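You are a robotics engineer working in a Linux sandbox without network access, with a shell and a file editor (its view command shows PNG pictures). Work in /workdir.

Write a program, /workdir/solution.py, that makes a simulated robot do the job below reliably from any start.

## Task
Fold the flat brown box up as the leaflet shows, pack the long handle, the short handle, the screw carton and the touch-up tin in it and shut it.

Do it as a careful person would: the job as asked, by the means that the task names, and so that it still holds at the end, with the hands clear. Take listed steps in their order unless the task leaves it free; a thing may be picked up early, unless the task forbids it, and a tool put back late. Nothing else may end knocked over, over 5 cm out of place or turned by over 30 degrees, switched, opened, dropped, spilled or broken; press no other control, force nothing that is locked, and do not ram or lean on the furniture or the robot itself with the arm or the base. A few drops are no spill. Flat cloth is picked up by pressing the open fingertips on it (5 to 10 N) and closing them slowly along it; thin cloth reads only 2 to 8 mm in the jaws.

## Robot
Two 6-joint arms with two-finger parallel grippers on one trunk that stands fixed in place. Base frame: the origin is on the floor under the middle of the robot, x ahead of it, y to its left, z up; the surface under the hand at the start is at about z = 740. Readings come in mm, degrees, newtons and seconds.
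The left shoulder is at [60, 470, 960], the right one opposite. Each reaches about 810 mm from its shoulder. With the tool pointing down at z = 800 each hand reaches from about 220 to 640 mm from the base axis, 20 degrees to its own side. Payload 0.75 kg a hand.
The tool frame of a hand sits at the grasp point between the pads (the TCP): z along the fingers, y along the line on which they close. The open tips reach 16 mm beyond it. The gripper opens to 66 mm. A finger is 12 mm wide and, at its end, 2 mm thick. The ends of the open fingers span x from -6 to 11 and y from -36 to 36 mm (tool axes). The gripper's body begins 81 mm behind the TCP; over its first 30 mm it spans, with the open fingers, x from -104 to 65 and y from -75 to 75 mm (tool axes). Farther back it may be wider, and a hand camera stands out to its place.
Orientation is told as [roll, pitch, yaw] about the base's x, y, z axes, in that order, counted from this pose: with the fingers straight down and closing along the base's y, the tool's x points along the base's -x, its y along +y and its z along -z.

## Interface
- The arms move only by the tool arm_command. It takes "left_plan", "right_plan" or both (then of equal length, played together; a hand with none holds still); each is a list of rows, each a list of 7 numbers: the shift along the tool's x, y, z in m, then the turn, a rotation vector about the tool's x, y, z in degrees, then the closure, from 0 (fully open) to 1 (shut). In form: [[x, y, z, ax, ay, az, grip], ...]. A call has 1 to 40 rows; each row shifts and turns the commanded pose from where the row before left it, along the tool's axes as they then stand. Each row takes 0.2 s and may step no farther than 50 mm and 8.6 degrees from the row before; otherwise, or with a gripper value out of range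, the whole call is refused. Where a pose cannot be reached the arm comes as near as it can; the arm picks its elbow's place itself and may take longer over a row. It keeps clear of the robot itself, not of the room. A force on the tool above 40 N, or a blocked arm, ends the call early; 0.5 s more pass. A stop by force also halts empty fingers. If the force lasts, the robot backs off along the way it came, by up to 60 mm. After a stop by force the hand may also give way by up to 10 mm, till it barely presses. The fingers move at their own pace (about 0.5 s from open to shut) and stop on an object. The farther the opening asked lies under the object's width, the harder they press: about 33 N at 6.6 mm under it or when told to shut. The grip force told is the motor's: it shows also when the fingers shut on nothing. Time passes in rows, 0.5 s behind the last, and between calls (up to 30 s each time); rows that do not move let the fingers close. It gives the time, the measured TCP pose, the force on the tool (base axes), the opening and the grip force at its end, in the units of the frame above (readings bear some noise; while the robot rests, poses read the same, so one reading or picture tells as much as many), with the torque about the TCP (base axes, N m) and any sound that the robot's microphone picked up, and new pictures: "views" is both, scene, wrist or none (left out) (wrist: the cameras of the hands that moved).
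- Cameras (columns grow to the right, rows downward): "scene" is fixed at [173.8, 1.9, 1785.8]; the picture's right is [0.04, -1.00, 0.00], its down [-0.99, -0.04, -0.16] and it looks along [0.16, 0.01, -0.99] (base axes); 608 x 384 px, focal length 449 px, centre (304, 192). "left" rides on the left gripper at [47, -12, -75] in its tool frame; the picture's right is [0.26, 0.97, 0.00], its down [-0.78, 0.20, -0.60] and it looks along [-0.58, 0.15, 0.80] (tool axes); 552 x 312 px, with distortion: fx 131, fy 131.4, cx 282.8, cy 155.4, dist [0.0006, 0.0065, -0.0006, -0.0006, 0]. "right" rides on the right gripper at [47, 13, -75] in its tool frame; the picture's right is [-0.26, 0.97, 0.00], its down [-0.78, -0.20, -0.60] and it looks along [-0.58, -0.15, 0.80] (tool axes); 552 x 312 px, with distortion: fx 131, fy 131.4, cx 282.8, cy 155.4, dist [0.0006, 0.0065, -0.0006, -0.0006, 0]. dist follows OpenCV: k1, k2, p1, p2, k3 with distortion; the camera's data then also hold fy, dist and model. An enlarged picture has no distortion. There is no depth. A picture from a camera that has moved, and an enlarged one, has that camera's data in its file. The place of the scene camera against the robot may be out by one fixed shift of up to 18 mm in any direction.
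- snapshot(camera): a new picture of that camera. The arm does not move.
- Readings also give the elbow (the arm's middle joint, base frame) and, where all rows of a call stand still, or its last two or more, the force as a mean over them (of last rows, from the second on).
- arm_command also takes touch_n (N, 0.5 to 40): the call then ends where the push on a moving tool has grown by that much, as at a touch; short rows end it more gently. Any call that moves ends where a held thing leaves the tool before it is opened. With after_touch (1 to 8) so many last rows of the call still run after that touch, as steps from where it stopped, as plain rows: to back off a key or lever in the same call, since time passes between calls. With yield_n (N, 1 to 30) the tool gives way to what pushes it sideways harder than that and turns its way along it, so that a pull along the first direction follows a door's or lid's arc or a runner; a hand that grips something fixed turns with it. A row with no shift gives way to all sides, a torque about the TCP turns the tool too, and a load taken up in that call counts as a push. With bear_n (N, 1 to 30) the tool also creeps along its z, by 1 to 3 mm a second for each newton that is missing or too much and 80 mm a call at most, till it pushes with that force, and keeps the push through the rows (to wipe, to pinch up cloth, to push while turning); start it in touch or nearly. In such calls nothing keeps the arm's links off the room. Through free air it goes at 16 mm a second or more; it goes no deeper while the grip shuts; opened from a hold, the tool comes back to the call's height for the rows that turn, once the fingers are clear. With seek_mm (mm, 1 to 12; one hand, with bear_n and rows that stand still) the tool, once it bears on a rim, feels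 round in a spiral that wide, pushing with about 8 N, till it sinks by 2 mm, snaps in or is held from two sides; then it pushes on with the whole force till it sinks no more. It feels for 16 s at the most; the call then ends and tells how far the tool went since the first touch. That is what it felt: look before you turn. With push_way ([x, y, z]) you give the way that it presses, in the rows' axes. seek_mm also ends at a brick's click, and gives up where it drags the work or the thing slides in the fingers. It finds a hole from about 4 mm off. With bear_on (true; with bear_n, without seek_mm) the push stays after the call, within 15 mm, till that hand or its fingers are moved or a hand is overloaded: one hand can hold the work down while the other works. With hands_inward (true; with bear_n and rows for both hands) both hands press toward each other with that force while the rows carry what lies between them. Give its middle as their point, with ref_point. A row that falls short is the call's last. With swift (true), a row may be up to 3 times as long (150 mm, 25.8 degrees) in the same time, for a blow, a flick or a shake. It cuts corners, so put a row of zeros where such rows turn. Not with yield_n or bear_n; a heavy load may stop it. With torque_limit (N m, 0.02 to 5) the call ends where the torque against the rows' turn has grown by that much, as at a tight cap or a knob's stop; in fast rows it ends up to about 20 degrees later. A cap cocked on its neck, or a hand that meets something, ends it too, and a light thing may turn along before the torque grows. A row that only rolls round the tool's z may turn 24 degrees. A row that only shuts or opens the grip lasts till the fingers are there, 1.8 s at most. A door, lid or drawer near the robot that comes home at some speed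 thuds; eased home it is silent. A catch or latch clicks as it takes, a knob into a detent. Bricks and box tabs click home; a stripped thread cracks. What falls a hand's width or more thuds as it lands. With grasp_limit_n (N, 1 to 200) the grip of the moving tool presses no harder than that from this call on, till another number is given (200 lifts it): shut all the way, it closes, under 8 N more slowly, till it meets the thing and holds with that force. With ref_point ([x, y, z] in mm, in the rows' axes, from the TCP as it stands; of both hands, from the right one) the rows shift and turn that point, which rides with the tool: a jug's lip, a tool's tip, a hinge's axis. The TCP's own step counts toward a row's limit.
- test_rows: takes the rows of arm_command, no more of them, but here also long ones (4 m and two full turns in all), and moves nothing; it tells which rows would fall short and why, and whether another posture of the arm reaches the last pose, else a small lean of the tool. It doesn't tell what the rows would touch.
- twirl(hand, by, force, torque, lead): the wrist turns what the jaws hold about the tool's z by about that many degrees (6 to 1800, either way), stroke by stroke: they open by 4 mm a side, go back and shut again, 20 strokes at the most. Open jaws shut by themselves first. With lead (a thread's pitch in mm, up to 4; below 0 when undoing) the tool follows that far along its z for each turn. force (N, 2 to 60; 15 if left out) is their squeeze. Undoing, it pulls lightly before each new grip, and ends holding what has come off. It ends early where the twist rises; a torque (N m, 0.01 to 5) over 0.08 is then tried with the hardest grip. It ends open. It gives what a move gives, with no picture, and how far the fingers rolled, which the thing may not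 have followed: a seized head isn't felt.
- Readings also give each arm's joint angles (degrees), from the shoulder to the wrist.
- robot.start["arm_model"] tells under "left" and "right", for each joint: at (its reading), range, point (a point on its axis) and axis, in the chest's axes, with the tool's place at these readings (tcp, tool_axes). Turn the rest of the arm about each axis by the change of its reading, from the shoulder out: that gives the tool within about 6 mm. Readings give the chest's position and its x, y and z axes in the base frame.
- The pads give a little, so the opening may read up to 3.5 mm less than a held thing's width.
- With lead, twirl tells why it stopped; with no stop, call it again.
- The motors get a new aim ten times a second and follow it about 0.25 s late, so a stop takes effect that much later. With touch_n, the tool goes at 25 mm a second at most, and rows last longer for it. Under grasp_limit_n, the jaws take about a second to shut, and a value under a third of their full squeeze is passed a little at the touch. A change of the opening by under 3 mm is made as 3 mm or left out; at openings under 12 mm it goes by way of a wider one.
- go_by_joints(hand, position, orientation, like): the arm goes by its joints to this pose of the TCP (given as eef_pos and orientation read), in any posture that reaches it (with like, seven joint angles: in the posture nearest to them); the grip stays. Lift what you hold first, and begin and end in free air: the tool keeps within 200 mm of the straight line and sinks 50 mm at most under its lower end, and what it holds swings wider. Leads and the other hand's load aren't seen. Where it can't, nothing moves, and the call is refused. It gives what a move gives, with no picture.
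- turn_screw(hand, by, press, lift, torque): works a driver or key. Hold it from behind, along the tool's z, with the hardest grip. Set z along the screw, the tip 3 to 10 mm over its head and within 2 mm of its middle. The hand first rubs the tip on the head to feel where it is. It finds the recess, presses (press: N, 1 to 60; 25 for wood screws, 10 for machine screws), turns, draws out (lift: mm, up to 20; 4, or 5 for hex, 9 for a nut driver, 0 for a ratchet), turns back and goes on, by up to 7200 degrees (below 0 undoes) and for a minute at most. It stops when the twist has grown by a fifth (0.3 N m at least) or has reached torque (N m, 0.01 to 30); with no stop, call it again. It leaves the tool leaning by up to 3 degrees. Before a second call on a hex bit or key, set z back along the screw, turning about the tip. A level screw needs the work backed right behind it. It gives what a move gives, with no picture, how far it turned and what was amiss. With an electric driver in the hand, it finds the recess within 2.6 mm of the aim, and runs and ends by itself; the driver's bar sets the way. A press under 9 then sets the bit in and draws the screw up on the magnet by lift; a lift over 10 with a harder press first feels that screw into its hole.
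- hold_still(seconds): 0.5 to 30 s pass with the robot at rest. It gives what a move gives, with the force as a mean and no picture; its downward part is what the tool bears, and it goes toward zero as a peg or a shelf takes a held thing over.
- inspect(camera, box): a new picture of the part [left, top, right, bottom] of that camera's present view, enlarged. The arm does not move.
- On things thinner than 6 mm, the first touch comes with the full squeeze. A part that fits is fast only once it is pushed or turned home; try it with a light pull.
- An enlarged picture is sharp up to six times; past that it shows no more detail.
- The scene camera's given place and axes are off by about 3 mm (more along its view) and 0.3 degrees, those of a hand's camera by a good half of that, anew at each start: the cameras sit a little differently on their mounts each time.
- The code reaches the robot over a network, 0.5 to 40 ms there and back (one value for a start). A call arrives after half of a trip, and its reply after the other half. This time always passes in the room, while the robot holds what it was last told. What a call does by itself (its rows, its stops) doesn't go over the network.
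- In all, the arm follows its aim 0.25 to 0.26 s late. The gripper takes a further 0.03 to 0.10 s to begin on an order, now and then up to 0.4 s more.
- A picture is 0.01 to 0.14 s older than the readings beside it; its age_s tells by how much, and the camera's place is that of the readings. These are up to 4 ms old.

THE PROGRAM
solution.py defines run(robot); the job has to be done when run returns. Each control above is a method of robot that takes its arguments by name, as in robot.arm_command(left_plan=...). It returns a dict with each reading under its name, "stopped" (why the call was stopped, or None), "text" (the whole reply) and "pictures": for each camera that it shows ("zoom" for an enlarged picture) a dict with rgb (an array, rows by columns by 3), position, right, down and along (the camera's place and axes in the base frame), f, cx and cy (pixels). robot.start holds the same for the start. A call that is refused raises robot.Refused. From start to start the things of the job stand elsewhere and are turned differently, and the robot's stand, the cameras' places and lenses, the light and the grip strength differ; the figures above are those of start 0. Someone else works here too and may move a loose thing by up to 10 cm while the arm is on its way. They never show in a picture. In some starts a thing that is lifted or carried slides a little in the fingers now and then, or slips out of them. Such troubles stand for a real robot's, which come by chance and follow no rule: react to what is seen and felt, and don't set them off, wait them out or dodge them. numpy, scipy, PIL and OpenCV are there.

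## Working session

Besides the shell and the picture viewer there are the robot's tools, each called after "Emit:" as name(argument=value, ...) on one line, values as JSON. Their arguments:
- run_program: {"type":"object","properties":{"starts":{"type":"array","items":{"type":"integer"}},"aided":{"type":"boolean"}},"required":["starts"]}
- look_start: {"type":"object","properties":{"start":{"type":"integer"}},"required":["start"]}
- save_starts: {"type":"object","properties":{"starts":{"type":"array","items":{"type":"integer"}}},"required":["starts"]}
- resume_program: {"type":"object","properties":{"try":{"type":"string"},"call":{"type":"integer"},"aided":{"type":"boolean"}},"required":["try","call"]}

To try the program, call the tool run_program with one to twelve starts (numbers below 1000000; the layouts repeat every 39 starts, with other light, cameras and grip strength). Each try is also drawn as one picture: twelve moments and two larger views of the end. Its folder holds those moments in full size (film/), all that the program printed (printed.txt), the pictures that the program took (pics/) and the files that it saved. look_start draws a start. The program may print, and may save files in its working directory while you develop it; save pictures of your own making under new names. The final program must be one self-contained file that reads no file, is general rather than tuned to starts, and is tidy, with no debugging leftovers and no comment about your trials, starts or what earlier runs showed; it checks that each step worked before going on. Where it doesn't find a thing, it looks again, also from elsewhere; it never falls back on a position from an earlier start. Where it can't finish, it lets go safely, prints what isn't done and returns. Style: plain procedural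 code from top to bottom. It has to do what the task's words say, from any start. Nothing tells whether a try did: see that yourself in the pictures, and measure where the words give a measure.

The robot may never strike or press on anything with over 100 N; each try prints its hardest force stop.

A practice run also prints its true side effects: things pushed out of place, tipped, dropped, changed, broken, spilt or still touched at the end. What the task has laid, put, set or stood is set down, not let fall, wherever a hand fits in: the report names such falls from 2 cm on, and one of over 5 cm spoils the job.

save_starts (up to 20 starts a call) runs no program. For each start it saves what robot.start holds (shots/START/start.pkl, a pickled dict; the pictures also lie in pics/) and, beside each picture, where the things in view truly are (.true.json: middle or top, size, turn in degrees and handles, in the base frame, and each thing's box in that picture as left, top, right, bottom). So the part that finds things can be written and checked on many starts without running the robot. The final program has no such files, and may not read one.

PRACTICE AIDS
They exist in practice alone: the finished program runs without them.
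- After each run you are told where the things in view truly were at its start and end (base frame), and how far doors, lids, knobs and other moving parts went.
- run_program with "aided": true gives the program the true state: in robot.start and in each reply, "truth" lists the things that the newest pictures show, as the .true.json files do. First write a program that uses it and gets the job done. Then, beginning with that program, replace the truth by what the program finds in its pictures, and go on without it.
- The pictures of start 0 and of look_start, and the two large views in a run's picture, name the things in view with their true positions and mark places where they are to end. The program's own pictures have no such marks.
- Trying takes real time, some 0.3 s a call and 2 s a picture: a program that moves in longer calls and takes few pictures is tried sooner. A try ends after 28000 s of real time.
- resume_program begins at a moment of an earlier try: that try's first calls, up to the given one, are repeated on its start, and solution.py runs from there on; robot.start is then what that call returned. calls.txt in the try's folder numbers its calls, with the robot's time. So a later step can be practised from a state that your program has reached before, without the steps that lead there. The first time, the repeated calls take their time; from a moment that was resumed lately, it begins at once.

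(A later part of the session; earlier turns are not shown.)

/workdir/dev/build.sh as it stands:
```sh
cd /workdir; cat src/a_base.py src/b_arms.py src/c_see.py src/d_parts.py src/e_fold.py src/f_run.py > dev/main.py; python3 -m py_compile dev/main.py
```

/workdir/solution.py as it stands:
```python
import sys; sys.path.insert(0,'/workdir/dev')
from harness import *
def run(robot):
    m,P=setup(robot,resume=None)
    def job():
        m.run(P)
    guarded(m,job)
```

```bash
cd /workdir && cat src/c_see.py
```

```text
# ---------------------------------------------------------------- pictures as maps of the table

CORNER = np.array([100, -540])      # maps have 1 mm cells, with x along the columns and y along the rows
GRID = np.dstack([*np.meshgrid(np.arange(100, 800), np.arange(-540, 720)), np.full((1260, 700), TABLE)])


def project(picture, rotation, eye, points):
    """Pixels and depths of points, for a camera with these axes at eye."""
    seen = (points - eye) @ rotation
    depth = seen[..., 2]
    a, b = seen[..., 0] / np.maximum(depth, 1), seen[..., 1] / np.maximum(depth, 1)
    if picture.get('dist') is not None:
        k1, k2, p1, p2, k3 = picture['dist']
        square = a * a + b * b
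        swell = 1 + square * (k1 + square * (k2 + square * k3))
        a, b = (a * swell + 2 * p1 * a * b + p2 * (square + 2 * a * a),
                b * swell + p1 * (square + 2 * b * b) + 2 * p2 * a * b)
    column, row = a * picture['f'] + picture['cx'], b * picture.get('fy', picture['f']) + picture['cy']
    return np.stack([column, row], -1), depth


def told_pose(picture):
    return rot(*rotvec(np.array([picture[axis] for axis in ('right', 'down', 'along')]).T)), np.array(picture['position'])


def camera_pose(camera):
    """The axes and the position of a camera as it stands now."""
    if camera == 'scene':
        return state['scene']
    position, rotation = true_pose(camera, read_joints(camera))
    return rotation @ arms[camera]['camera axes'], position + rotation @ arms[camera]['camera']


def close_up(camera, points, pose=None):
    """An enlarged picture of the part of a camera's view that holds these points."""
    lens = state['robot'].start['pictures'][camera]
    height, width = lens['rgb'].shape[:2]
    pixels = project(lens, *(pose or camera_pose(camera)), points)[0]
    low = np.clip(pixels.min(0), 0, [width - 60, height - 40])
    high = np.clip(pixels.max(0), low + [60, 40], [width, height])
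    return state['robot'].inspect(camera=camera, box=[int(x) for x in (*low, *high)])['pictures']['zoom']


def on_table(layer, picture, rotation, eye, cells=GRID):
    """The values of a picture's layer at these cells of the table; 0 where they are out of view."""
    pixels, depth = project(picture, rotation, eye, cells)
    pixels = np.where(depth[..., None] > 20, np.clip(pixels - .5, -9, 9999), -9).astype(np.float32)
    return cv2.remap(layer, pixels, None, cv2.INTER_LINEAR)


def warmth_and_light(picture):
    """Warmth is about 0.25 for card and brass, 0.08 for white, grey and black, and 0 for the blue table."""
    rgb = cv2.GaussianBlur(picture['rgb'].astype(np.float32), (0, 0), .75)
    light = rgb.sum(-1)
    layers = np.dstack([(rgb[..., 0] - rgb[..., 2]) / (light + 15), light])
    for sample in (on_table(layers, picture, *told_pose(picture), GRID[40:1150:4, 185:400:4]), layers):
        bluish = sample[(sample[..., 0] < .03) & (sample[..., 1] > 120), 0]
        if len(bluish) > 100:
            return layers[..., 0] - np.percentile(bluish, 35), light
    return layers[..., 0] + .06, light


def grown(mask, by):
    return cv2.distanceTransform((~mask).astype(np.uint8), cv2.DIST_L2, 3) <= by


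def shrunk(mask, by):
    return ~grown(~mask, by)


def map_of(picture, rotation, eye):
    """A picture laid onto the table, as evidence for card, for pale things and for any thing (+) or bare table (-)."""
    warmth, light = cv2.split(on_table(np.dstack(warmth_and_light(picture)), picture, rotation, eye))
    distance = np.linalg.norm(GRID - eye, axis=2)
    weight = np.clip(picture['f'] * (eye[2] - TABLE) / distance ** 2, 0, 1) * np.clip((light - 60) / 50, 0, 1)
    stripe = (warmth < -.13) & (light > 60)     # the deep blue band on the screw carton
    blue = (warmth < .04) & (light > 90) & ~stripe
    share = cv2.blur(blue.astype(np.float32), (91, 91))
    usual = (cv2.blur(light * blue, (91, 91)) + .02 * np.median(light[blue] if blue.any() else 250)) / (share + .02)
    pale = np.clip((light / usual - 1.35) / .2, -1, 1)
    grey = grown(shrunk(~blue & (warmth < .16), 2.5), 4)
    card = np.clip((warmth - .13) / .07, -1, 1) * ~grey
    white = shrunk(grown(shrunk((pale > 0) & (warmth < .16) | stripe, 1), 8), 7)
    thing = np.where(white, 1, np.maximum(card, pale * (pale > 0) - (pale <= 0)))
    maps = dict(card=card, thing=thing, pale=np.where(white, 1, -abs(card)), paper=np.where(white, 1, -1 * blue))
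    return dict({key: (value * weight).astype(np.float32) for key, value in maps.items()}, eye=eye, blue=blue & ~white)


def view(camera, points):
    """Take a close-up of these points and lay it onto the table."""
    return map_of(close_up(camera, points), *camera_pose(camera))


def silhouette(solids, eye, border=0):
    """What these solids hide of the table from eye, as a mask and the window of the map that it belongs to."""
    outlines = []
    for solid in solids:
        stretch = (eye[2] - TABLE) / np.maximum(eye[2] - solid[:, 2:], 40)
        outlines.append(eye[:2] + (solid[:, :2] - eye[:2]) * stretch - CORNER)
    corners, size = np.vstack(outlines), np.array(GRID.shape[1::-1])
    low = np.clip(corners.min(0) - border - 1, 0, size - 1).astype(int)
    high = np.clip(corners.max(0) + border + 2, low + 1, size).astype(int)
    mask = np.zeros((high - low)[::-1], np.uint8)
    for outline in outlines:
        cv2.fillConvexPoly(mask, cv2.convexHull(((outline - low) * 16).astype(np.int32)), 1, shift=4)
    return mask, np.s_[low[1]:high[1], low[0]:high[0]]


def footprint(solids, margin, eye=(0, 0, 1e6)):
    """The silhouette of these solids with a margin round it, as a mask of the whole map."""
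    mask, window = silhouette(solids, np.array(eye), margin)
    whole = np.zeros(GRID.shape[:2], bool)
    whole[window] = grown(mask > 0, margin)
    return whole


def covered(solids, views, key):
    """All the evidence that the solids' silhouettes cover."""
    total = 0
    for seen in views:
        mask, window = silhouette(solids, seen['eye'])
        total += cv2.mean(seen[key][window], mask)[0] * cv2.countNonZero(mask)
    return total


def agreement(solids, views, key):
    """From 1 for an outline that lies on the edges in the views, down to 0 for one that is not seen there."""
    support = seen_at_all = length = 0
    for seen in views:
        mask, window = silhouette(solids, seen['eye'], 9)
        inside = mask > 0
        for sign, band in ((1, shrunk(inside, 1.5) & ~shrunk(inside, 7)), (-1, grown(inside, 8) & ~grown(inside, 2.5))):
            support += sign * seen[key][window][band].sum()
            seen_at_all += abs(seen[key][window][band]).sum()
            length += band.sum() / len(views)
    return support / max(seen_at_all, .1 * length, 1)


def climb(score, values, steps, halvings=4):
    """Improve the values one at a time, in ever finer steps."""
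    values, steps = np.array(values, float), np.array(steps, float)
    best = score(values)
    for _ in range(halvings + 1):
        for _ in range(8):
            before = best
            for step in np.diag(steps):
                for sign in (1, -1):
                    while (trial := score(values + sign * step)) > best:
                        best, values = trial, values + sign * step
            if best == before:
                break
        steps /= 2
    return values


def merged(views, key, height):
    """The views' evidence as one map, for things at this height over the table."""
    total, weight = np.zeros(GRID.shape[:2], np.float32), 1e-6
    for seen in views:
        scale = 1 - height / (seen['eye'][2] - TABLE)
        shift = (seen['eye'][:2] - CORNER) * (1 - scale)
        layer = cv2.warpAffine(seen[key], np.array([[scale, 0, shift[0]], [0, scale, shift[1]]]), GRID.shape[1::-1])
        total, weight = total + layer, weight + abs(layer)
    return total / np.maximum(weight, .1)


def search(solids, inner, outer, allowed, yaws, cell):
    """The allowed place where the solids' footprint best covers one map and stands out from another; and how well."""
    inner, outer, allowed = (cv2.resize(layer.astype(np.float32), None, fx=1 / cell, fy=1 / cell,
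                                        interpolation=cv2.INTER_AREA) for layer in (inner, outer, allowed))
    reach = int((np.linalg.norm(np.vstack(solids)[:, :2], axis=1).max() + 16) / cell)
    best, place = -9, None
    for yaw in yaws:
        stamp = np.zeros((2 * reach + 1,) * 2, np.uint8)
        for solid in solids:
            outline = (solid @ rot(z=yaw).T)[:, :2] / cell + reach
            cv2.fillConvexPoly(stamp, cv2.convexHull((outline * 16).astype(np.int32)), 1, shift=4)
        ring = grown(stamp > 0, 14 / cell) & ~grown(stamp > 0, 5 / cell)
        inside = cv2.filter2D(inner, -1, stamp / stamp.sum(), borderType=cv2.BORDER_CONSTANT)
        clear = -cv2.filter2D(outer, -1, ring / ring.sum(), borderType=cv2.BORDER_CONSTANT)
        score = (inside + clear) / 4 + np.minimum(inside, clear) / 2
        _, top, _, spot = cv2.minMaxLoc(np.where(allowed > .5, score, -2))
        if top > best:
            best, place = top, np.array([*(CORNER + (np.array(spot) + .5) * cell - .5), yaw])
    return place, best


# ---------------------------------------------------------------- finding the box

def box_at(place, angles):
    return [placed(place, solid) for solid in box_solids(angles)]


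def fit_box(views, place, free=(), changed=()):
    """The box's place and angles that best explain the views. Free panels may be a little off, changed ones anywhere."""
    believed = np.array([box['angles'][name] for name in free])
    least = np.array([-45 if name.endswith(' ear') else 0 for name in free])
    most = np.array([93 if name in ('back wall', 'lid', 'front wall') else 150 for name in free])

    def score(values):
        beyond = values[3:] - np.clip(values[3:], least, most)
        doubt = np.minimum(((values[3:] - believed) / 10) ** 2, 9).sum() + 20 * abs(beyond).sum()
        angles = dict(box['angles'], **dict(zip(free, values[3:])))
        return covered(box_at(values[:3], angles), views, 'card') - 12 * doubt

    values = np.r_[climb(lambda moved: score(np.r_[moved, believed]), place, [4, 4, 1], 1), believed]
    trials = np.array([values])
    for name in changed:
        angles = np.arange(0, most[free.index(name)], 6 * len(changed))
        trials = np.repeat(trials, len(angles), 0)
        trials[:, 3 + free.index(name)] = np.resize(angles, len(trials))
    values = max([values, *trials], key=score)
    values = climb(score, values, [2, 2, .6] + [6] * len(free), 3)
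    angles = dict(box['angles'], **dict(zip(free, values[3:])))
    return values[:3], angles, agreement(box_at(values[:3], angles), views, 'card')


def search_box(views, allowed):
    card = merged(views, 'card', 0)
    return search(box_solids(box['angles']), card, card, allowed, range(-180, 180, 3), 4)[0]


def table_corners(x0, x1, y0, y1):
    return placed((0, 0, 0), prism(rectangle(x0, x1, y0, y1), 30))


def viewpoint(hand, x, y, height, lean):
    """A waypoint for looking down from this height over the table, toward the other hand's side."""
    s = SIDE[hand]
    return waypoint([x, y, height], rot(x=-s * lean) @ rot(z=-s * 90) @ DOWN, gap=66, place=(0, 0, 0))


def stand_aside():
    go(**{hand: [viewpoint(hand, 330, s * 380, 230, 0)] for hand, s in SIDE.items()})


def find_blank():
    """Find the flat box anywhere on the table, with more cameras from more sides if need be."""
    views = []
    stand_aside()
    for y, lean in ((None, 0), (330, 10), (150, 25)):
        if y is not None:
            go(left=[viewpoint('left', 380, y, 300, lean)] * 2)
            views.append(view('left', table_corners(110, 680, -220, 700)))
        views.append(view('scene', table_corners(110, 680, -220, 700)))
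        place, _, sure = fit_box(views, search_box(views, GRID[..., 0] < 620))
        if sure > .6:
            box['place'] = place
            return
    raise Trouble('the flat box was not found')


def stand_back(farther=0):
    """Take both hands to where their cameras look down at the box from its two ends."""
    x, y = np.clip(box['place'][:2], [350, -90], [410, 230])
    beyond = 330 if box['angles']['front wall'] > 60 and y < 0 else 230
    goals = {'left': viewpoint('left', x, y + beyond + farther, 220, 30),
             'right': viewpoint('right', x, min(y, 100) - 170 - farther, 220, 36)}
    try:
        go(*[[goal] for goal in goals.values()], turn=8)
    except Trouble:
        let_go()
        state['adrift'] = True
    if state['adrift']:
        for hand, goal in goals.items():
            swing(hand, *goal[:2])
        go(*[[goal] for goal in goals.values()])
        state['adrift'] = False


def look_at_box(*changed):
    """Measure where the box is and how its panels stand; changed names the panels that were just worked on."""
    free = [name for name, (parent, *_) in PANELS.items()
            if name in changed or box['angles'][name] > 3 or name.endswith(' ear') and box['angles'][parent] > 30]
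    for farther, margin in ((0, 45), (70, 150), (140, 150)):
        stand_back(farther)
        corners = np.vstack(box_at(box['place'], box['angles']))
        around = np.vstack([corners + [dx, dy, 0] for dx in (-margin, margin) for dy in (-margin, margin)])
        views = [view(camera, around) for camera in ('scene', 'left', 'right')]
        place = box['place']
        if farther:
            place = search_box(views, np.linalg.norm(GRID[..., :2] - place[:2], axis=2) < 160)
        place, angles, sure = fit_box(views, place, free, changed)
        if sure > .75:
            box.update(place=place, angles=angles)
            return
    raise Trouble('the box was not found again')


# ---------------------------------------------------------------- calibrating hands and cameras on the flat box

def blank_marks():
    """Marks (point, normal, tangent) on the flat box's outer edge and on its dark slits."""
    flat = footprint(box_at((450, 0, 0), dict.fromkeys(PANELS, 0)), 0)
    edge = []
    for name, (*_, shape) in PANELS.items():
        outline = shape[len(shape) // 2:]
        for start, end in zip(outline, np.roll(outline, -1, 0)):
            length = np.linalg.norm(end - start)
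            normal = np.cross(end - start, [0, 0, 1]) / length
            normal *= np.sign(normal @ (start - outline.mean(0)))
            for point in np.linspace(start, end, 2 * max(1, int(length / 4)) + 1)[1::2]:
                column, row = np.round((point + 5 * normal)[:2] + [450, 0] - CORNER).astype(int)
                if not flat[row, column] and not (name == 'inner wall' and 35 < abs(point[0]) < 76):
                    edge.append((point, normal, (end - start) / length))
    slits = [((s * u, -84.75, 2.2), (0, 1, 0), (1, 0, 0)) for s in END for u in range(40, 72, 3)]
    slits += [((s * 102.5, v, 2.5), (1, 0, 0), (0, 1, 0)) for s in END for v in range(96, 136, 4)]
    return np.array(edge), np.array(slits)


EDGE, SLITS = blank_marks()


def profiles(picture, rotation, eye, marks, layers, reach):
    """For the marks in view: which they are, their pixels, their normals there and the layers sampled along these."""
    points, normals, tangents = marks.transpose(1, 0, 2)
    pixels, depth = project(picture, rotation, eye, points)
    tangent = project(picture, rotation, eye, points + tangents)[0] - pixels
    normal = tangent[:, ::-1] * [1, -1] / (np.linalg.norm(tangent, axis=1, keepdims=True) + 1e-9)
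    normal *= np.sign(((project(picture, rotation, eye, points + normals)[0] - pixels) * normal).sum(1, keepdims=True))
    shown = (depth > 20) & (pixels > 4).all(1) & (pixels < np.array(layers[0].shape[::-1]) - 4).all(1)
    spots = pixels[shown, None] + np.arange(-reach, reach + .1, .5)[:, None] * normal[shown, None] - .5
    samples = [map_coordinates(layer, [spots[..., 1], spots[..., 0]], order=1, mode='nearest') for layer in layers]
    return points[shown], pixels[shown], normal[shown], *samples


def peaks(response, least):
    """For each row of half-pixel samples: how far its peak lies from the middle, and whether it is a clear one."""
    rows, top = np.arange(len(response)), response.argmax(1)
    inner = np.clip(top, 1, response.shape[1] - 2)
    before, at, after = (response[rows, inner + k] for k in (-1, 0, 1))
    offset = (inner - (response.shape[1] - 1) / 2) / 2 + (before - after) / np.minimum(before - 2 * at + after, -1e-6) / 4
    return offset[:, None], (at > least) & (top == inner)


def locate_camera(picture, rotation, eye, reaches, loose=5):
    """Refine a camera's pose in the box frame on the flat box's edges. Gives the pose and its spread, or None."""
    layers = warmth_and_light(picture)
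    change = np.zeros(6)
    for reach in reaches:
        pose = rot(*change[3:]) @ rotation, eye + change[:3]
        marks = EDGE.copy()
        marks[((pose[1] - EDGE[:, 0]) * EDGE[:, 1]).sum(1) > 0, 0, 2] = .5     # an edge that faces the camera shows its foot
        points, pixels, normals, warmth, light = profiles(picture, *pose, marks, layers, reach + 3)
        plausible = (warmth[:, :-12] > .17) & (warmth[:, 12:] < .07) & (light[:, 12:] > 100)
        offset, clear = peaks((warmth[:, 4:-8] - warmth[:, 8:-4]) * plausible, .05)
        found = [(points[clear], (pixels + offset * normals)[clear], normals[clear])]
        if reach <= 6:
            points, pixels, normals, warmth, light = profiles(picture, *pose, SLITS, layers, 8)
            beside = np.minimum(light[:, :1], light[:, -1:])
            dark = np.maximum(.85 * beside - light, 0)
            clear = (warmth[:, 0] > .17) & (warmth[:, -1] > .17) & (dark > .15 * beside).any(1)
            offset = dark @ np.arange(-8, 8.1, .5)[:, None] / (dark.sum(1, keepdims=True) + 1e-6)
            found.append((points[clear], (pixels + offset * normals)[clear], normals[clear]))
        points, targets, normals = (np.vstack(column) for column in zip(*found))
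        if len(points) < 15:
            return None

        def misfit(values):
            pixels = project(picture, rot(*values[3:]) @ rotation, eye + values[:3], points)[0]
            soft = max(.4, reach / 8)
            return np.r_[soft * np.arcsinh(((pixels - targets) * normals).sum(1) / soft), values[:3] / 30, values[3:] / loose]

        fit = least_squares(misfit, change, max_nfev=20)
        change = fit.x
    if (abs(fit.fun) < .7).sum() < 70:
        return None
    return rot(*change[3:]) @ rotation, eye + change[:3], np.sqrt(np.diag(np.linalg.inv(fit.jac.T @ fit.jac)))


def locate_mount(hand):
    """Find where a hand's camera truly sits from the edges of the open fingertips in its picture."""
    arm, marks = arms[hand], []
    for s in (-1, 1):
        y = s * gap_of(hand) / 2
        for start, direction, normal, spots in (((-2, y, 16), (1, 0, 0), (0, 0, 1), np.linspace(1.5, 8.2, 8)),
                                                ((-2, y, 16), (-.141, 0, -1), (-1, -s, 0), np.linspace(3, 30, 14)),
                                                ((7.7, y + s * 3.16, 16), (.205, s * .431, -1), (1, s, 0),
                                                 np.linspace(3, 30, 14))):
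            marks += [(start + spot * np.array(direction), normal, direction) for spot in spots]
    marks, axes, told = np.array(marks), arm['camera axes'], arm['camera']
    picture = close_up(hand, np.array([(x, y, 16) for x in (-22, 42) for y in (-55, 55)]), (axes, told))
    light = cv2.GaussianBlur(picture['rgb'].max(2).astype(np.float32), (0, 0), 1)
    for reach in (20, 10, 5, 3):
        points, pixels, normals, samples = profiles(picture, axes, arm['camera'], marks, [light], reach + 2)
        offset, clear = peaks(samples[:, 4:] - samples[:, :-4], 10)

        def misfit(eye):
            off = project(picture, axes, eye, points)[0] - pixels - offset * normals
            return np.r_[(off * normals).sum(1)[clear], (eye - told) / 10]

        arm['camera'] = least_squares(misfit, arm['camera'], loss='cauchy', f_scale=reach / 5).x
    arm['mount'] = arm['camera']


def photograph_blank(hand, middle, higher):
    """Pictures of the flat box from many postures of the wrist, each with the joints' readings."""
    s, shots = SIDE[hand], []
    for dx, dy, z, yaw, outward, sideways in ((0, 60, 130, 45, 10, 0), (20, 0, 90, -10, 25, 10), (0, 30, 90, 90, 20, 25),
                                              (30, 40, 80, 140, 25, 20), (-30, 20, 100, 100, 20, -25),
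                                              (-20, -30, 70, 60, 33, 0), (-30, 80, 140, 0, -5, 5)):
        position = np.array([middle[0] + dx, middle[1] + s * dy, TABLE + z + higher])
        bearing = np.degrees(np.arctan2(*(position - shoulder(hand))[1::-1]))
        rotation = rot(z=bearing) @ rot(s * sideways, -outward) @ rot(z=-s * yaw - bearing) @ DOWN
        go(**{hand: [(position, rotation, 66, np.zeros(3))] * 2}, turn=8, views='wrist')
        shots.append((hand, read_joints(hand), state['reply']['pictures'][hand]))
        if 'mount' not in arms[hand] and len(shots) == 6:
            locate_mount(hand)
    go(**{hand: [stay(hand, rise=60), viewpoint(hand, 330, s * 380, 230, 0)]}, turn=8)
    return shots


def calibrate(higher=0):
    """Find the joints' offsets, the cameras' true poses and the flat box's place, so that all pictures agree."""
    def seen_from_above():
        stand_aside()
        return fit_box([view('scene', table_corners(110, 680, -220, 700))], box['place'])[0]

    find_blank()
    before = seen_from_above()
    x, y = np.clip(box['place'][0], 340, 420), box['place'][1]
    shots = photograph_blank('left', (x, max(y, 10)), higher)
    shots += photograph_blank('right', (x - 20, np.clip(y - 70, -60, 30)), higher)
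    if abs(seen_from_above() - before).max() > 6:      # the box was moved meanwhile
        return False
    start = np.r_[box['place'], *[np.r_[arms[hand]['offsets'], arms[hand]['camera']] for hand in SIDE]]
    prior = np.r_[box['place'], *[np.r_[np.zeros(6), arms[hand]['mount']] for hand in SIDE]]
    spread = np.array([20, 20, 3] + ([1.5, 1.5, 1.5, 3, 3, 3] + [.5] * 3) * 2)

    def camera_in_box(values, hand, joints):
        own = values[3:12] if hand == 'left' else values[12:]
        position, rotation = forward(hand, joints + own[:6])
        return (rot(z=-values[2]) @ rotation @ arms[hand]['camera axes'],
                relative(values[:3], position + rotation @ own[6:]))

    def misfit(values):
        terms = [(values - prior) / spread]
        for hand, joints, (rotation, eye, loose) in located:
            axes, position = camera_in_box(values, hand, joints)
            terms += [(position - eye) / (.3 + loose[:3].max() / 2), rotvec(axes @ rotation.T) / (.1 + loose[3:].max() / 2)]
        return np.concatenate(terms)

    for reaches in ((28, 18, 10, 6, 4, 3), (12, 6, 4, 3), (6, 4, 3)):
        located = [(hand, joints, locate_camera(picture, *camera_in_box(start, hand, joints), reaches))
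                   for hand, joints, picture in shots]
        located = [shot for shot in located if shot[2]]
        fit = least_squares(misfit, start, loss='cauchy', f_scale=1.5)
        start = fit.x
    good = [hand for (hand, *_), off in zip(located, fit.fun[21:].reshape(-1, 6)) if abs(off).max() < 4]
    if min(good.count(hand) for hand in SIDE) < 3:
        return False
    box['place'] = fit.x[:3]
    for hand, own in zip(SIDE, fit.x[3:].reshape(2, 9)):
        arms[hand].update(offsets=own[:6], camera=own[6:])
    calibrate_scene()
    return True


def calibrate_scene():
    """Correct the scene camera's pose, so that it sees the flat box where the hands' cameras do."""
    place = box['place']
    rotation, eye = told_pose(state['robot'].start['pictures']['scene'])
    picture = close_up('scene', placed(place, prism(rectangle(-185, 185, -230, 390), 0)))
    seen = [map_of(picture, rotation, eye)]
    flat = box_at(place, box['angles'])
    eye = eye - [*climb(lambda shift: covered([solid + [*shift, 0] for solid in flat], seen, 'card'), [0, 0], [8, 8]), 0]
    pose = locate_camera(picture, rot(z=-place[2]) @ rotation, relative(place, eye), (10, 6, 4, 3), loose=.2)
    state['scene'] = (rot(z=place[2]) @ pose[0], placed(place, pose[1])) if pose else (rotation, eye)
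```

```bash
cd /workdir && grep -n "crease_nea" runs/074_start48/out.txt | cut -c1-260; echo; grep -n "crease_nea" runs/074_start53/out.txt | cut -c1-260; echo; grep -n "crease_nea" runs/074_start40/out.txt | cut -c1-260;  grep -n "crease_nea" runs/074_start61/out.txt | cut -c1-260
```

```text
102:125 crease_near_side  L[122 33 25]e[-1 2 -3]F[-10 7 3]g66 R[-110 27 27]e[-1 -2 -2]F[-2 -7 2]g0 
103:126 crease_near_side  L[121 31 21]e[3 0 0]F[22 -10 -4]g66 R[-109 29 20]e[-0 -1 -1]F[-6 2 26]g0 
104:127 crease_near_side  L[25 25 174]e[-11 -6 -5]F[4 -5 -1]g66 R[-117 28 14]e[-7 -1 -7]F[-9 3 20]g0 nS=-8
105:128 crease_near_side  L[127 31 130]e[1 0 -3]F[1 -1 -6]g66 R[-109 31 72]e[0 2 1]F[2 4 -4]g0 nS=-1
120:147 crease_near_side  L[121 31 25]e[-2 0 -3]F[-10 8 4]g66 R[-110 28 27]e[-1 -1 -2]F[-2 -4 5]g0 
121:148 crease_near_side  L[121 30 21]e[4 -1 0]F[23 -9 -3]g66 R[-109 29 20]e[-0 -1 -1]F[-8 -2 24]g0 nS=-5
122:149 crease_near_side  L[31 29 169]e[-5 -1 -9]F[11 -6 -3]g66 R[-117 26 8]e[-7 -4 -13]F[-10 4 17]g0 nS=-8 fS=12
123:150 crease_near_side  L[128 31 130]e[2 0 -2]F[-1 -0 -6]g66 R[-110 32 71]e[-1 2 -0]F[-0 -1 -5]g0 nS=-2 fS=1
138:169 crease_near_side  L[120 32 26]e[-2 1 -3]F[-9 8 4]g66 R[-111 27 26]e[-1 -3 -2]F[-5 -8 3]g0 
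139:170 crease_near_side  L[120 29 22]e[3 -1 1]F[19 -7 -1]g66 R[-110 29 20]e[-1 -0 -1]F[-8 -0 22]g0 nS=-7
140:171 crease_near_side  L[31 30 169]e[-5 -1 -9]F[11 -6 -3]g66 R[-116 25 7]e[-7 -4 -14]F[-9 4 17]g0 nS=-8 fS=12
141:172 crease_near_side  L[126 30 130]e[0 -0 -2]F[-1 -0 -5]g66 R[-110 30 71]e[-1 1 -0]F[-1 0 -6]g0 nS=-1 fS=1
146:181 crease_near_side  L[119 31 26]e[-3 1 -3]F[-9 6 4]g66 R[-110 29 30]e[-0 -0 1]F[0 -1 4]g0 
147:182 crease_near_side  L[120 30 21]e[3 -1 0]F[22 -9 -2]g66 R[-111 28 18]e[-1 -1 -3]F[-7 2 20]g0 nS=-12
148:183 crease_near_side  L[24 26 167]e[-12 -5 -11]F[5 -7 -2]g66 R[-116 22 3]e[-6 -8 -18]F[-6 4 13]g0 nS=-8 fS=-1
149:184 crease_near_side  L[125 30 131]e[-1 -0 -1]F[-0 0 -5]g66 R[-112 30 70]e[-2 0 -1]F[-0 0 -5]g0 nS=-2 fS=1

93:118 crease_near_side  L[122 32 26]e[-1 1 -3]F[-6 4 3]g66 R[-110 28 27]e[-0 -2 -2]F[-4 -8 3]g0 
94:119 crease_near_side  L[120 30 22]e[3 -1 1]F[22 -8 -2]g66 R[-109 29 20]e[0 -0 -1]F[-9 -4 28]g0 
95:120 crease_near_side  L[37 31 180]e[1 0 2]F[12 -4 3]g66 R[-112 30 21]e[-2 0 0]F[-11 -5 29]g0 nS=5 nbe=2 fS=5
96:121 crease_near_side  L[129 32 130]e[3 1 -2]F[-2 0 -6]g66 R[-111 31 70]e[-1 2 -1]F[0 0 -5]g0 nS=-1 fS=1
111:140 crease_near_side  L[122 31 26]e[-1 0 -3]F[-5 3 4]g66 R[-108 29 29]e[1 -1 -0]F[-2 -3 4]g0 
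112:141 crease_near_side  L[120 29 22]e[3 -1 1]F[20 -8 -2]g66 R[-109 30 20]e[0 -0 -1]F[-9 -5 25]g0 
113:142 crease_near_side  L[25 26 169]e[-11 -5 -10]F[5 -6 -2]g66 R[-116 29 12]e[-7 -1 -9]F[-10 1 21]g0 nS=-10
114:143 crease_near_side  L[128 32 130]e[2 1 -2]F[-1 1 -4]g66 R[-110 31 69]e[-0 2 -2]F[0 0 -6]g0 nS=-2
129:162 crease_near_side  L[121 32 25]e[-1 1 -4]F[-7 5 3]g66 R[-110 28 26]e[-0 -1 -3]F[-3 -7 3]g0 
130:163 crease_near_side  L[120 30 22]e[2 -1 1]F[20 -7 -1]g66 R[-110 31 19]e[-0 1 -2]F[-8 0 23]g0 nS=-5
131:164 crease_near_side  L[32 30 168]e[-4 -0 -10]F[11 -6 -1]g66 R[-116 28 8]e[-6 -1 -13]F[-11 4 16]g0 nS=-8 fS=12
132:165 crease_near_side  L[129 32 129]e[3 2 -3]F[-2 1 -5]g66 R[-111 33 68]e[-2 3 -2]F[-0 -0 -6]g0 nS=-2 fS=1
137:174 crease_near_side  L[123 30 27]e[0 -0 -2]F[-2 1 3]g66 R[-109 30 27]e[-0 0 -2]F[-2 -4 3]g0 
138:175 crease_near_side  L[119 29 22]e[2 -1 1]F[16 -5 1]g66 R[-109 31 19]e[1 1 -2]F[-9 -4 22]g0 nS=-7
139:176 crease_near_side  L[30 31 161]e[-6 1 -17]F[10 -7 -6]g66 R[-114 27 7]e[-5 -2 -14]F[-11 0 18]g0 fS=23
140:177 crease_near_side  L[128 32 130]e[1 1 -2]F[-0 1 -6]g66 R[-109 31 68]e[1 2 -3]F[0 1 -5]g0 nS=-2 fS=8

66:82 crease_near_side  L[122 32 28]e[-0 2 -0]F[-3 2 3]g66 R[-110 27 27]e[-1 -3 -2]F[-2 -4 4]g0 
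67:83 crease_near_side  L[118 30 20]e[1 0 -0]F[21 -8 -4]g66 R[-109 27 19]e[0 -3 -2]F[-9 -4 26]g0 
68:84 crease_near_side  L[33 30 180]e[-3 -0 2]F[11 -6 1]g66 R[-109 27 19]e[0 -3 -2]F[-9 -3 26]g0 F=3 nS=45 fS=10 B=15
69:85 crease_near_side  L[126 33 133]e[0 2 1]F[0 -0 -5]g66 R[-109 30 69]e[0 -0 -2]F[-0 -1 -5]g0 F=1 nS=16 fS=1 B=-0
73:91 crease_near_side  L[120 32 27]e[-2 1 -2]F[-9 7 3]g66 R[-110 26 25]e[-0 -3 -3]F[-2 -5 4]g0 
74:92 crease_near_side  L[119 31 22]e[2 1 1]F[27 -11 -5]g66 R[-109 27 20]e[1 -3 -1]F[-6 -1 27]g0 
75:93 crease_near_side  L[36 32 178]e[0 1 -1]F[10 -2 0]g66 R[-109 27 20]e[0 -3 -1]F[-7 -1 27]g0 F=2 nS=45 fS=7 B=15
76:94 crease_near_side  L[127 32 133]e[1 1 1]F[-2 0 -6]g66 R[-110 31 69]e[-1 1 -1]F[2 4 -5]g0 F=1 nS=16 fS=1 B=-0
```

```bash
cd /workdir && cat dev/harness.py; cat dev/sol.sh; sed -n '/^24[0-9] /,/^326 /p' runs/074_start60/out.txt | cut -c1-240
```

```text
"dev wrapper round main.py: logs, truth comparison, checkpoints"
import sys,pickle,time,copy,traceback,importlib.util,types
import numpy as np
np.set_printoptions(suppress=True,linewidth=200,precision=1)
def load_main(path='/workdir/dev/main.py'):
    m=types.ModuleType('main'); exec(compile(open(path).read(),path,'exec'),m.__dict__); return m
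NM={'left side':'near side','right side':'far side','front wall':'front wall','wall top':'wall top','inner wall':'inner wall','back wall':'back wall','lid':'lid','lid flap':'flap','left front ear':'near front ear','right front ear':'far front ear','left back ear':'near back ear','right back ear':'far back ear','left lid wing':'near wing','right lid wing':'far wing'}
SH={'near side':'nS','far side':'fS','front wall':'F','wall top':'T','inner wall':'I','back wall':'B','lid':'L','flap':'P','near front ear':'nfe','far front ear':'ffe','near back ear':'nbe','far back ear':'fbe','near wing':'nW','far wing':'fW'}
PIV={'near side':(-101.5,0),'far side':(101.5,0),'front wall':(0,-91.5),'back wall':(0,91.5),'wall top':(0,-139.5),'inner wall':(0,-145.8),'lid':(0,139.5),'flap':(0,311.7),'near front ear':(-125.35,-88.5),'far front ear':(125.35,-88.5),'near back ear':(-125.35,88.5),'far back ear':(125.35,88.5),'near wing':(-97,225.6),'far wing':(97,225.6)}
def f(v,n=0): return '['+' '.join(f'{x:.{n}f}' for x in v)+']'
def truth_box(m,T):
    ang=dict.fromkeys(m.PANELS,0.); ang.update({NM[k[15:]]:t['now'] for k,t in T.items() if k[15:] in NM})
    fr={None:(np.eye(3),np.zeros(3))}
    for n,(par,h,ax,_) in m.PANELS.items():
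        R=m.rot(*np.multiply(ax,ang[n])); Rp,tp=fr[par]; fr[n]=Rp@R,Rp@(h-R@h)+tp
    A=[];B=[]
    for k,t in T.items():
        if k=='flat brown box': A.append([0,0]);B.append(t['centre'][:2])
        n=NM.get(k[15:])
        if n: R,p=fr[m.PANELS[n][0]]; A.append((R@[*PIV[n],1.5]+p)[:2]);B.append(t['pivot'][:2])
    if len(A)<3: return None,ang
    A=np.array(A,float);B=np.array(B);a=A-A.mean(0);b=B-B.mean(0)
    yaw=np.degrees(np.arctan2((a[:,0]*b[:,1]-a[:,1]*b[:,0]).sum(),(a*b).sum()))
    return np.r_[B.mean(0)-m.rot(z=yaw)[:2,:2]@A.mean(0),yaw],ang
class Proxy:
    def __init__(s,robot,m,start=None,n=0):
        s.r=robot;s.m=m;s.start=start or robot.start;s.Refused=robot.Refused;s.n=n;s.T={};s.fresh={};s.shown={};s.take(robot.start)
    def take(s,r):
        for t in r.get('truth') or []: s.T[t['name']]=t; s.fresh[t['name']]=t
    def __getattr__(s,name):
        def call(**kw):
            if name=='arm_command' and s.__dict__.get('film'): kw.setdefault('views',s.film)
            s.n+=1; r=getattr(s.r,name)(**kw); s.take(r); m=s.m
            if name=='inspect': s.pic=r['pictures']['zoom']
            if 'left_eef_pos' in r:
                fn=[x.name for x in traceback.extract_stack() if x.filename.endswith('main.py')]
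                fn=[x for x in fn if x not in('go','follow','take_front_wall','leave_front_wall','stand_aside')][-1:]; old=m.state.get('reply'); m.state['reply']=r; t=''
                for h in ('left','right'):
                    if 'joints' in m.arms.get(h,{}) :
                        p=m.true_pose(h,m.read_joints(h))[0]
                        t+=f" {h[0].upper() if h+'_plan' in kw else h[0]}{f(m.relative(m.box['place'],p))}e{f(m.lag_of(h))}F{f(r[h+'_ft_force'])}g{r[h+'_finger_gap']:.0f}"
                m.state['reply']=old
                ch=' '.join(f"{SH[NM[k[15:]]]}={v['now']:.0f}" for k,v in s.T.items() if k[15:] in NM and abs(v['now']-s.shown.get(k,0))>1.5 and not s.shown.update({k:v['now']}))
                ex=[l[:150] for l in r['text'].split('\n') if l.startswith(('stopped','heard')) or 'out of reach' in l]
                print(('#! ' if any('heard' not in l for l in ex) else '')+str(s.n),*fn,t,ch,*ex)
            return r
        return call
def setup(robot,resume=None,use_truth=False,out=True):
    m=load_main(); 
    if out: sys.stdout=open('out.txt','w',buffering=1)
    if resume:
        d=pickle.load(open(resume,'rb')); P=Proxy(robot,m,d['start'],d['n']); P.T={**d['T'],**P.T}
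        for k in('state','arms','box','parts'): getattr(m,k).update(d[k])
        m.state.update(robot=P,reply=d['state']['reply']); m.state.setdefault('trunk',256); m.state.setdefault('work','near side')
        m.packed.update(d.get('packed',set(m.PARTS)-set(d['parts'])))
        L=m.state.get('leaflet')
        if L is not None and L.ndim==2:
            ys=np.where(L.any(1))[0][40:-40]; k,c=np.polyfit(ys-540,L[ys].argmax(1)+100,1); m.state['leaflet']=np.array([c+k*(ys.mean()-540),ys.mean()-540,-np.degrees(np.arctan(k))])
    else: P=Proxy(robot,m)
    m.P=P; P.data=[]; P.shots=[]
    def save():
        pickle.dump(dict(start=P.start,n=P.n,T=P.T,state={k:v for k,v in m.state.items() if k!='robot'},arms=m.arms,box={k:v for k,v in m.box.items() if k!='views'},parts=m.parts,packed=m.packed),open(f'ck{P.n}.pkl','wb'))
    m.save=save
    map_of=m.map_of
    def map2(pic,R,eye): P.shots.append((pic,R,eye)); return map_of(pic,R,eye)
    m.map_of=map2
    def record(kind,before,**kw):
        P.data.append(dict(kind=kind,n=P.n,shots=P.shots,T=dict(P.T),before=before,after=copy.deepcopy({k:v for k,v in m.box.items() if k!='views'}),parts=copy.deepcopy(m.parts),**kw)); P.shots=[]
    def wrap(name,after,ck=False):
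        fn=getattr(m,name)
        def w(*a,**k):
            P.fresh={}; P.shots=[]; before=copy.deepcopy({k:v for k,v in m.box.items() if k!='views'}); t=time.process_time(); r=None
            try: r=fn(*a,**k); return r
            finally:
                record(name,before,args=a); print(f'# {P.n} {name} {time.process_time()-t:.0f}s',after(a,r))
                if ck: save()
        w.__name__=name; setattr(m,name,w)
    def box_line(a,r):
        tp,ta=truth_box(m,P.fresh); b=m.box; s=f(b['place'],1)
        if tp is not None:
            d=b['place']-tp; s+=' err'+f(d,1)
            if use_truth and 'bias' in m.state: b['place']=tp+m.state['bias']
            else: m.state['bias']=d
        _,ta=truth_box(m,P.T)
        s+=' '+' '.join(f"{SH[k]}{ta[k]:.0f}/{b['angles'][k]:.0f}" for k in SH if k in a or abs(ta[k]-b['angles'][k])>6 or abs(ta[k]-P.shown.get('#'+k,0))>3)
        P.shown.update({'#'+k:v for k,v in ta.items()})
        if use_truth and P.T: b['angles']=ta
        return s+f" sure {getattr(m,'sure',0):.2f}"
    fit_box=m.fit_box
    def fb(*a,**k):
        r=fit_box(*a,**k); m.sure=r[2]; return r
    m.fit_box=fb
    def part_err(n):
        p=m.parts.get(n); t=P.T.get(n)
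        if p is None: return n[:5]+' None'
        if t is None: return n[:5]+f(p)
        per=360 if 'handle' in n else 180
        return n[:5]+f(p[:2])+'err'+f([*(p[:2]-t['centre'][:2]),0 if 'tin' in n else (p[2]-t['yaw']+per/2)%per-per/2])
    def cal_line(a,r):
        m.state.pop('bias',None)
        return f"{r} {box_line((),r)} "+' '.join(f(m.arms[h]['offsets'],1) for h in m.arms)+' scene'+f(m.state['scene'][1]-P.start['pictures']['scene']['position'])
    wrap('look_at_box',box_line,True); wrap('find_blank',box_line); wrap('calibrate',cal_line,True)
    wrap('survey',lambda a,r:' '.join(part_err(n) for n in m.parts if n not in m.packed),True); wrap('look_at_part',lambda a,r:part_err(a[0]))
    m.print=lambda *a:print('#!',*a)
    m.finish=lambda:pickle.dump(P.data,open('data.pkl','wb'))
    return m,P
def guarded(m,fn):
    try: fn()
    except Exception: print('#! '+traceback.format_exc().replace('\n','\n#! ')[-900:])
    finally: m.finish()
#!/bin/sh
# usage: sol.sh "python statements" [resume-ck]
R=None; [ -n "$2" ] && R="'/workdir/$2'"
sh /workdir/dev/build.sh
cat > /workdir/solution.py <<EOT
import sys; sys.path.insert(0,'/workdir/dev')
from harness import *
def run(robot):
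    m,P=setup(robot,resume=$R)
    def job():
        $1
    guarded(m,job)
EOT
242 carry_tray  l[-8 231 237]e[-1 0 -1]F[5 -2 -2]g64 R[2 -89 35]e[-1 -1 -3]F[-5 -6 2]g9 
243 carry_tray  l[23 322 238]e[-1 1 -0]F[4 -1 -3]g64 R[4 -90 97]e[1 -2 -1]F[-1 -1 -6]g44 
244 stand_back  L[0 332 237]e[0 1 -1]F[9 -3 2]g64 R[3 -173 236]e[3 0 -2]F[8 5 -0]g65 
# 247 look_at_box 1s [386.0 -50.5 0.0] err[-6.8 3.0 -0.3] F89/82 T89/81 I90/98 nfe90/78 ffe90/81 fbe95/104 sure 0.90
248 crease_sideways  L[-108 224 20]e[-1 1 -0]F[-2 3 7]g0 R[102 20 37]e[0 -1 -1]F[2 2 3]g45 L=-0
249 crease_sideways  L[-108 224 20]e[-1 1 -1]F[-0 2 16]g0 R[101 20 35]e[-1 -0 -2]F[-3 -3 4]g2 
250 crease_sideways  L[-113 224 23]e[-6 1 -1]F[-3 -3 2]g0 R[-14 16 188]e[2 -4 -7]F[7 9 -5]g5 B=-1 L=6
251 crease_sideways  L[-108 223 90]e[-1 -0 -0]F[-2 0 -6]g0 R[104 19 110]e[2 -2 2]F[-3 -2 -4]g40 L=-1
252 stand_back  L[1 331 238]e[1 0 1]F[-3 0 -5]g66 R[0 -173 236]e[0 -0 -1]F[9 2 0]g66 
# 255 look_at_box 1s [386.0 -51.8 0.0] err[-2.5 3.5 0.6] F89/80 T89/80 I90/98 B-1/0 nfe90/78 ffe90/80 fbe95/104 nW-1/9 sure 0.92
256 stand_back  L[1 332 239]e[1 1 2]F[-2 2 -2]g66 R[-0 -173 237]e[-0 -0 -1]F[7 3 -0]g66 
# 259 look_at_box 1s [386.0 -51.8 0.0] err[-2.5 3.5 0.6] F89/81 T89/68 I90/98 nfe90/78 ffe90/80 fbe95/104 nW-1/9 sure 0.91
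260 crease_sideways  L[-107 224 21]e[0 1 -0]F[-2 5 6]g0 R[102 20 38]e[0 -0 0]F[2 2 3]g44 B=2
261 crease_sideways  L[-107 223 20]e[1 0 -1]F[0 0 16]g0 R[101 20 36]e[-0 -1 -2]F[1 -1 4]g2 fS=90
262 crease_sideways  L[-112 223 24]e[-5 0 0]F[-4 -1 8]g0 R[-13 15 188]e[4 -5 -7]F[8 8 -5]g5 B=-2 nW=5 L=6
263 crease_sideways  L[-107 223 90]e[1 0 -1]F[-1 1 -7]g0 R[102 19 107]e[1 -2 -1]F[-2 -0 -4]g40 nW=1 L=-1
264 stand_back  L[0 332 237]e[0 1 -1]F[-2 -0 -4]g66 R[0 -173 237]e[0 0 -1]F[8 3 -1]g66 
# 267 look_at_box 1s [386.0 -53.8 0.1] err[-2.7 2.9 0.8] F89/83 T89/62 I90/98 nfe90/78 ffe90/80 fbe95/104 nW1/14 sure 0.91
268 fold_over  L[105 202 28]e[-0 2 -1]F[-5 2 3]g0 R[-110 201 30]e[0 -0 0]F[-7 -15 3]g66 B=2
269 fold_over  L[106 202 20]e[0 2 -1]F[-5 4 26]g0 R[-102 201 21]e[1 0 -0]F[3 5 2]g66 
270 fold_over  L[105 202 20]e[-0 2 -1]F[8 2 28]g0 R[-68 192 36]e[27 -9 2]F[10 18 -4]g66 
271 fold_over  L[106 202 20]e[0 2 -1]F[-5 2 22]g0 R[-69 198 46]e[12 -3 3]F[-7 -13 2]g66 
272 fold_over  L[106 202 20]e[0 2 -1]F[-5 3 23]g0 R[-51 195 46]e[10 -4 -1]F[12 18 -3]g66 
273 fold_over  L[106 202 20]e[0 2 -1]F[-4 2 23]g0 R[-45 194 39]e[5 -5 -7]F[10 17 -4]g66 
274 fold_over  L[106 202 20]e[0 2 -1]F[-4 2 25]g0 R[-43 197 29]e[2 -3 -4]F[-9 -17 8]g66 
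275 fold_over  L[106 202 20]e[0 2 -1]F[-4 3 26]g0 R[-43 197 28]e[2 -3 -5]F[-1 -2 17]g65 
276 fold_over  l[106 202 20]e[0 2 -1]F[-5 3 26]g0 R[-67 198 45]e[2 -1 -1]F[-10 -16 2]g66 
277 fold_over  L[108 203 90]e[2 2 -1]F[-1 1 -5]g0 R[-87 199 103]e[1 -1 -2]F[-0 -2 -5]g66 
278 stand_back  L[3 332 237]e[3 1 -1]F[9 -3 -0]g66 R[0 -173 237]e[1 -0 -0]F[9 3 0]g66 
# 281 look_at_box 1s [388.0 -54.5 -0.1] err[-1.0 1.9 1.4] T89/55 I90/97 B1/0 nfe90/78 ffe90/80 fbe95/104 nW1/15 sure 0.95
282 crease_sideways  L[-106 225 21]e[1 2 0]F[-2 4 7]g0 R[102 20 38]e[1 -0 -0]F[0 -0 3]g43 
283 crease_sideways  L[-106 225 20]e[1 2 -1]F[0 2 19]g0 R[102 20 34]e[0 -0 -4]F[-5 -4 3]g2 
284 crease_sideways  L[-111 224 26]e[-4 1 2]F[-6 2 14]g0 R[-11 15 188]e[5 -5 -7]F[9 8 -6]g5 B=-4 nW=12 L=7
285 crease_sideways  L[-105 224 90]e[3 1 -1]F[-1 2 -6]g0 R[103 20 106]e[2 -1 -2]F[-2 -0 -5]g40 nW=1 L=-1
286 stand_back  L[1 332 236]e[1 1 -1]F[-2 1 -4]g66 R[3 -172 237]e[3 1 -1]F[8 4 -0]g66 
# 289 look_at_box 1s [389.0 -56.5 0.4] err[-2.5 2.4 1.0] T89/49 I90/97 B-4/0 nfe90/78 ffe90/80 fbe95/104 nW1/12 sure 0.94
290 fold_over  L[106 202 28]e[1 2 -1]F[-4 3 3]g0 R[-110 202 29]e[0 0 -1]F[3 5 2]g66 B=0
291 fold_over  L[107 202 20]e[1 1 -1]F[-3 3 23]g0 R[-102 201 21]e[1 -1 -1]F[-9 -17 3]g66 
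292 fold_over  L[107 202 20]e[1 1 -1]F[1 3 25]g0 R[-67 192 36]e[27 -9 2]F[11 19 -5]g66 
293 fold_over  L[107 202 20]e[1 1 -1]F[-4 1 22]g0 R[-69 196 43]e[12 -4 -1]F[11 19 -4]g66 
294 fold_over  L[107 202 20]e[1 1 -1]F[-3 2 23]g0 R[-51 196 46]e[10 -3 -1]F[10 17 -4]g66 
295 fold_over  L[107 202 20]e[1 1 -1]F[-0 1 24]g0 R[-45 195 39]e[6 -4 -7]F[9 17 -5]g66 
296 fold_over  L[107 202 20]e[1 1 -1]F[-2 1 22]g0 R[-42 197 30]e[3 -2 -3]F[-8 -16 7]g66 
297 fold_over  L[107 202 20]e[2 1 -1]F[-4 1 24]g0 R[-41 198 29]e[4 -2 -5]F[2 4 16]g65 
298 fold_over  l[107 202 20]e[1 1 -1]F[-4 2 25]g0 R[-66 199 45]e[2 -1 -0]F[-7 -10 3]g66 
299 fold_over  L[109 203 90]e[4 3 -1]F[0 1 -5]g0 R[-87 199 104]e[2 -0 -2]F[-2 -3 -5]g66 
300 stand_back  L[6 332 237]e[3 1 -1]F[8 -3 0]g66 R[-1 -172 237]e[0 0 -0]F[9 4 0]g66 
# 303 look_at_box 1s [390.0 -56.5 -0.2] err[-2.2 2.0 1.0] T89/42 I90/97 B0/0 nfe90/78 ffe90/80 fbe95/104 nW1/12 sure 0.95
304 crease_sideways  L[-104 225 21]e[3 2 -0]F[-0 3 6]g0 R[101 21 36]e[-1 0 -2]F[-2 -2 3]g43 
305 crease_sideways  L[-104 225 20]e[3 2 -1]F[-0 2 17]g0 R[101 20 34]e[-0 -0 -4]F[-4 -3 2]g2 
306 crease_sideways  L[-108 224 26]e[-1 1 2]F[-3 1 10]g0 R[-11 15 187]e[5 -5 -7]F[8 9 -6]g5 B=-5 nW=23 L=8
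307 crease_sideways  L[-105 225 90]e[2 2 -1]F[-1 0 -7]g0 R[104 19 109]e[2 -1 1]F[-2 -2 -4]g40 nW=9 L=-0
308 stand_back  L[0 332 237]e[1 1 -1]F[-2 -1 -5]g66 R[2 -171 238]e[1 2 0]F[8 3 -0]g66 
# 311 look_at_box 1s [390.5 -59.0 -0.1] err[-2.8 2.4 1.0] T89/42 I90/97 B-5/0 nfe90/78 ffe90/80 fbe95/104 nW9/20 sure 0.93
312 fold_over  L[105 203 27]e[-0 3 -2]F[-5 3 3]g0 R[-109 203 29]e[2 1 -1]F[-8 -17 3]g66 B=0
313 fold_over  L[107 203 20]e[2 2 -1]F[-6 5 27]g0 R[-105 203 20]e[-1 2 -2]F[-11 -19 3]g66 
314 fold_over  L[107 203 20]e[2 2 -1]F[0 3 24]g0 R[-103 203 29]e[-9 2 -5]F[-2 21 -5]g66 nW=16
315 fold_over  L[107 202 20]e[2 2 -1]F[7 2 26]g0 R[-56 197 55]e[25 -4 11]F[5 19 -4]g66 nW=106
316 fold_over  L[107 202 20]e[2 2 -1]F[-5 4 22]g0 R[-52 196 44]e[10 -3 -4]F[11 18 -5]g66 nW=54
317 fold_over  L[107 202 20]e[2 2 -1]F[-12 6 22]g0 R[-45 196 38]e[6 -4 -8]F[10 16 -4]g66 
318 fold_over  L[108 202 20]e[2 2 -1]F[-6 3 21]g0 R[-42 198 30]e[2 -2 -3]F[-8 -16 8]g66 
319 fold_over  L[108 202 20]e[2 2 -1]F[-7 4 23]g0 R[-42 198 29]e[3 -2 -4]F[-2 -6 16]g65 
320 fold_over  l[108 202 20]e[2 2 -1]F[-7 3 24]g0 R[-67 199 45]e[2 -0 -1]F[-10 -16 2]g66 
321 fold_over  L[108 203 91]e[3 2 -0]F[-2 1 -5]g0 R[-88 200 102]e[0 1 -3]F[-1 -2 -5]g66 nW=50
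322 stand_back  L[2 332 237]e[3 1 -1]F[9 -4 0]g66 R[2 -172 237]e[2 1 -0]F[9 4 -0]g66 
# 325 look_at_box 2s [392.8 -60.5 0.3] err[-2.7 2.0 1.0] T89/35 I90/97 B0/0 nfe90/78 ffe90/80 fbe95/104 nW50/50 sure 0.93
#! Stopped: the near wing stays at 50 degrees. Not done: folding the wings up, folding the flap up, packing the parts, shutting the lid.
```

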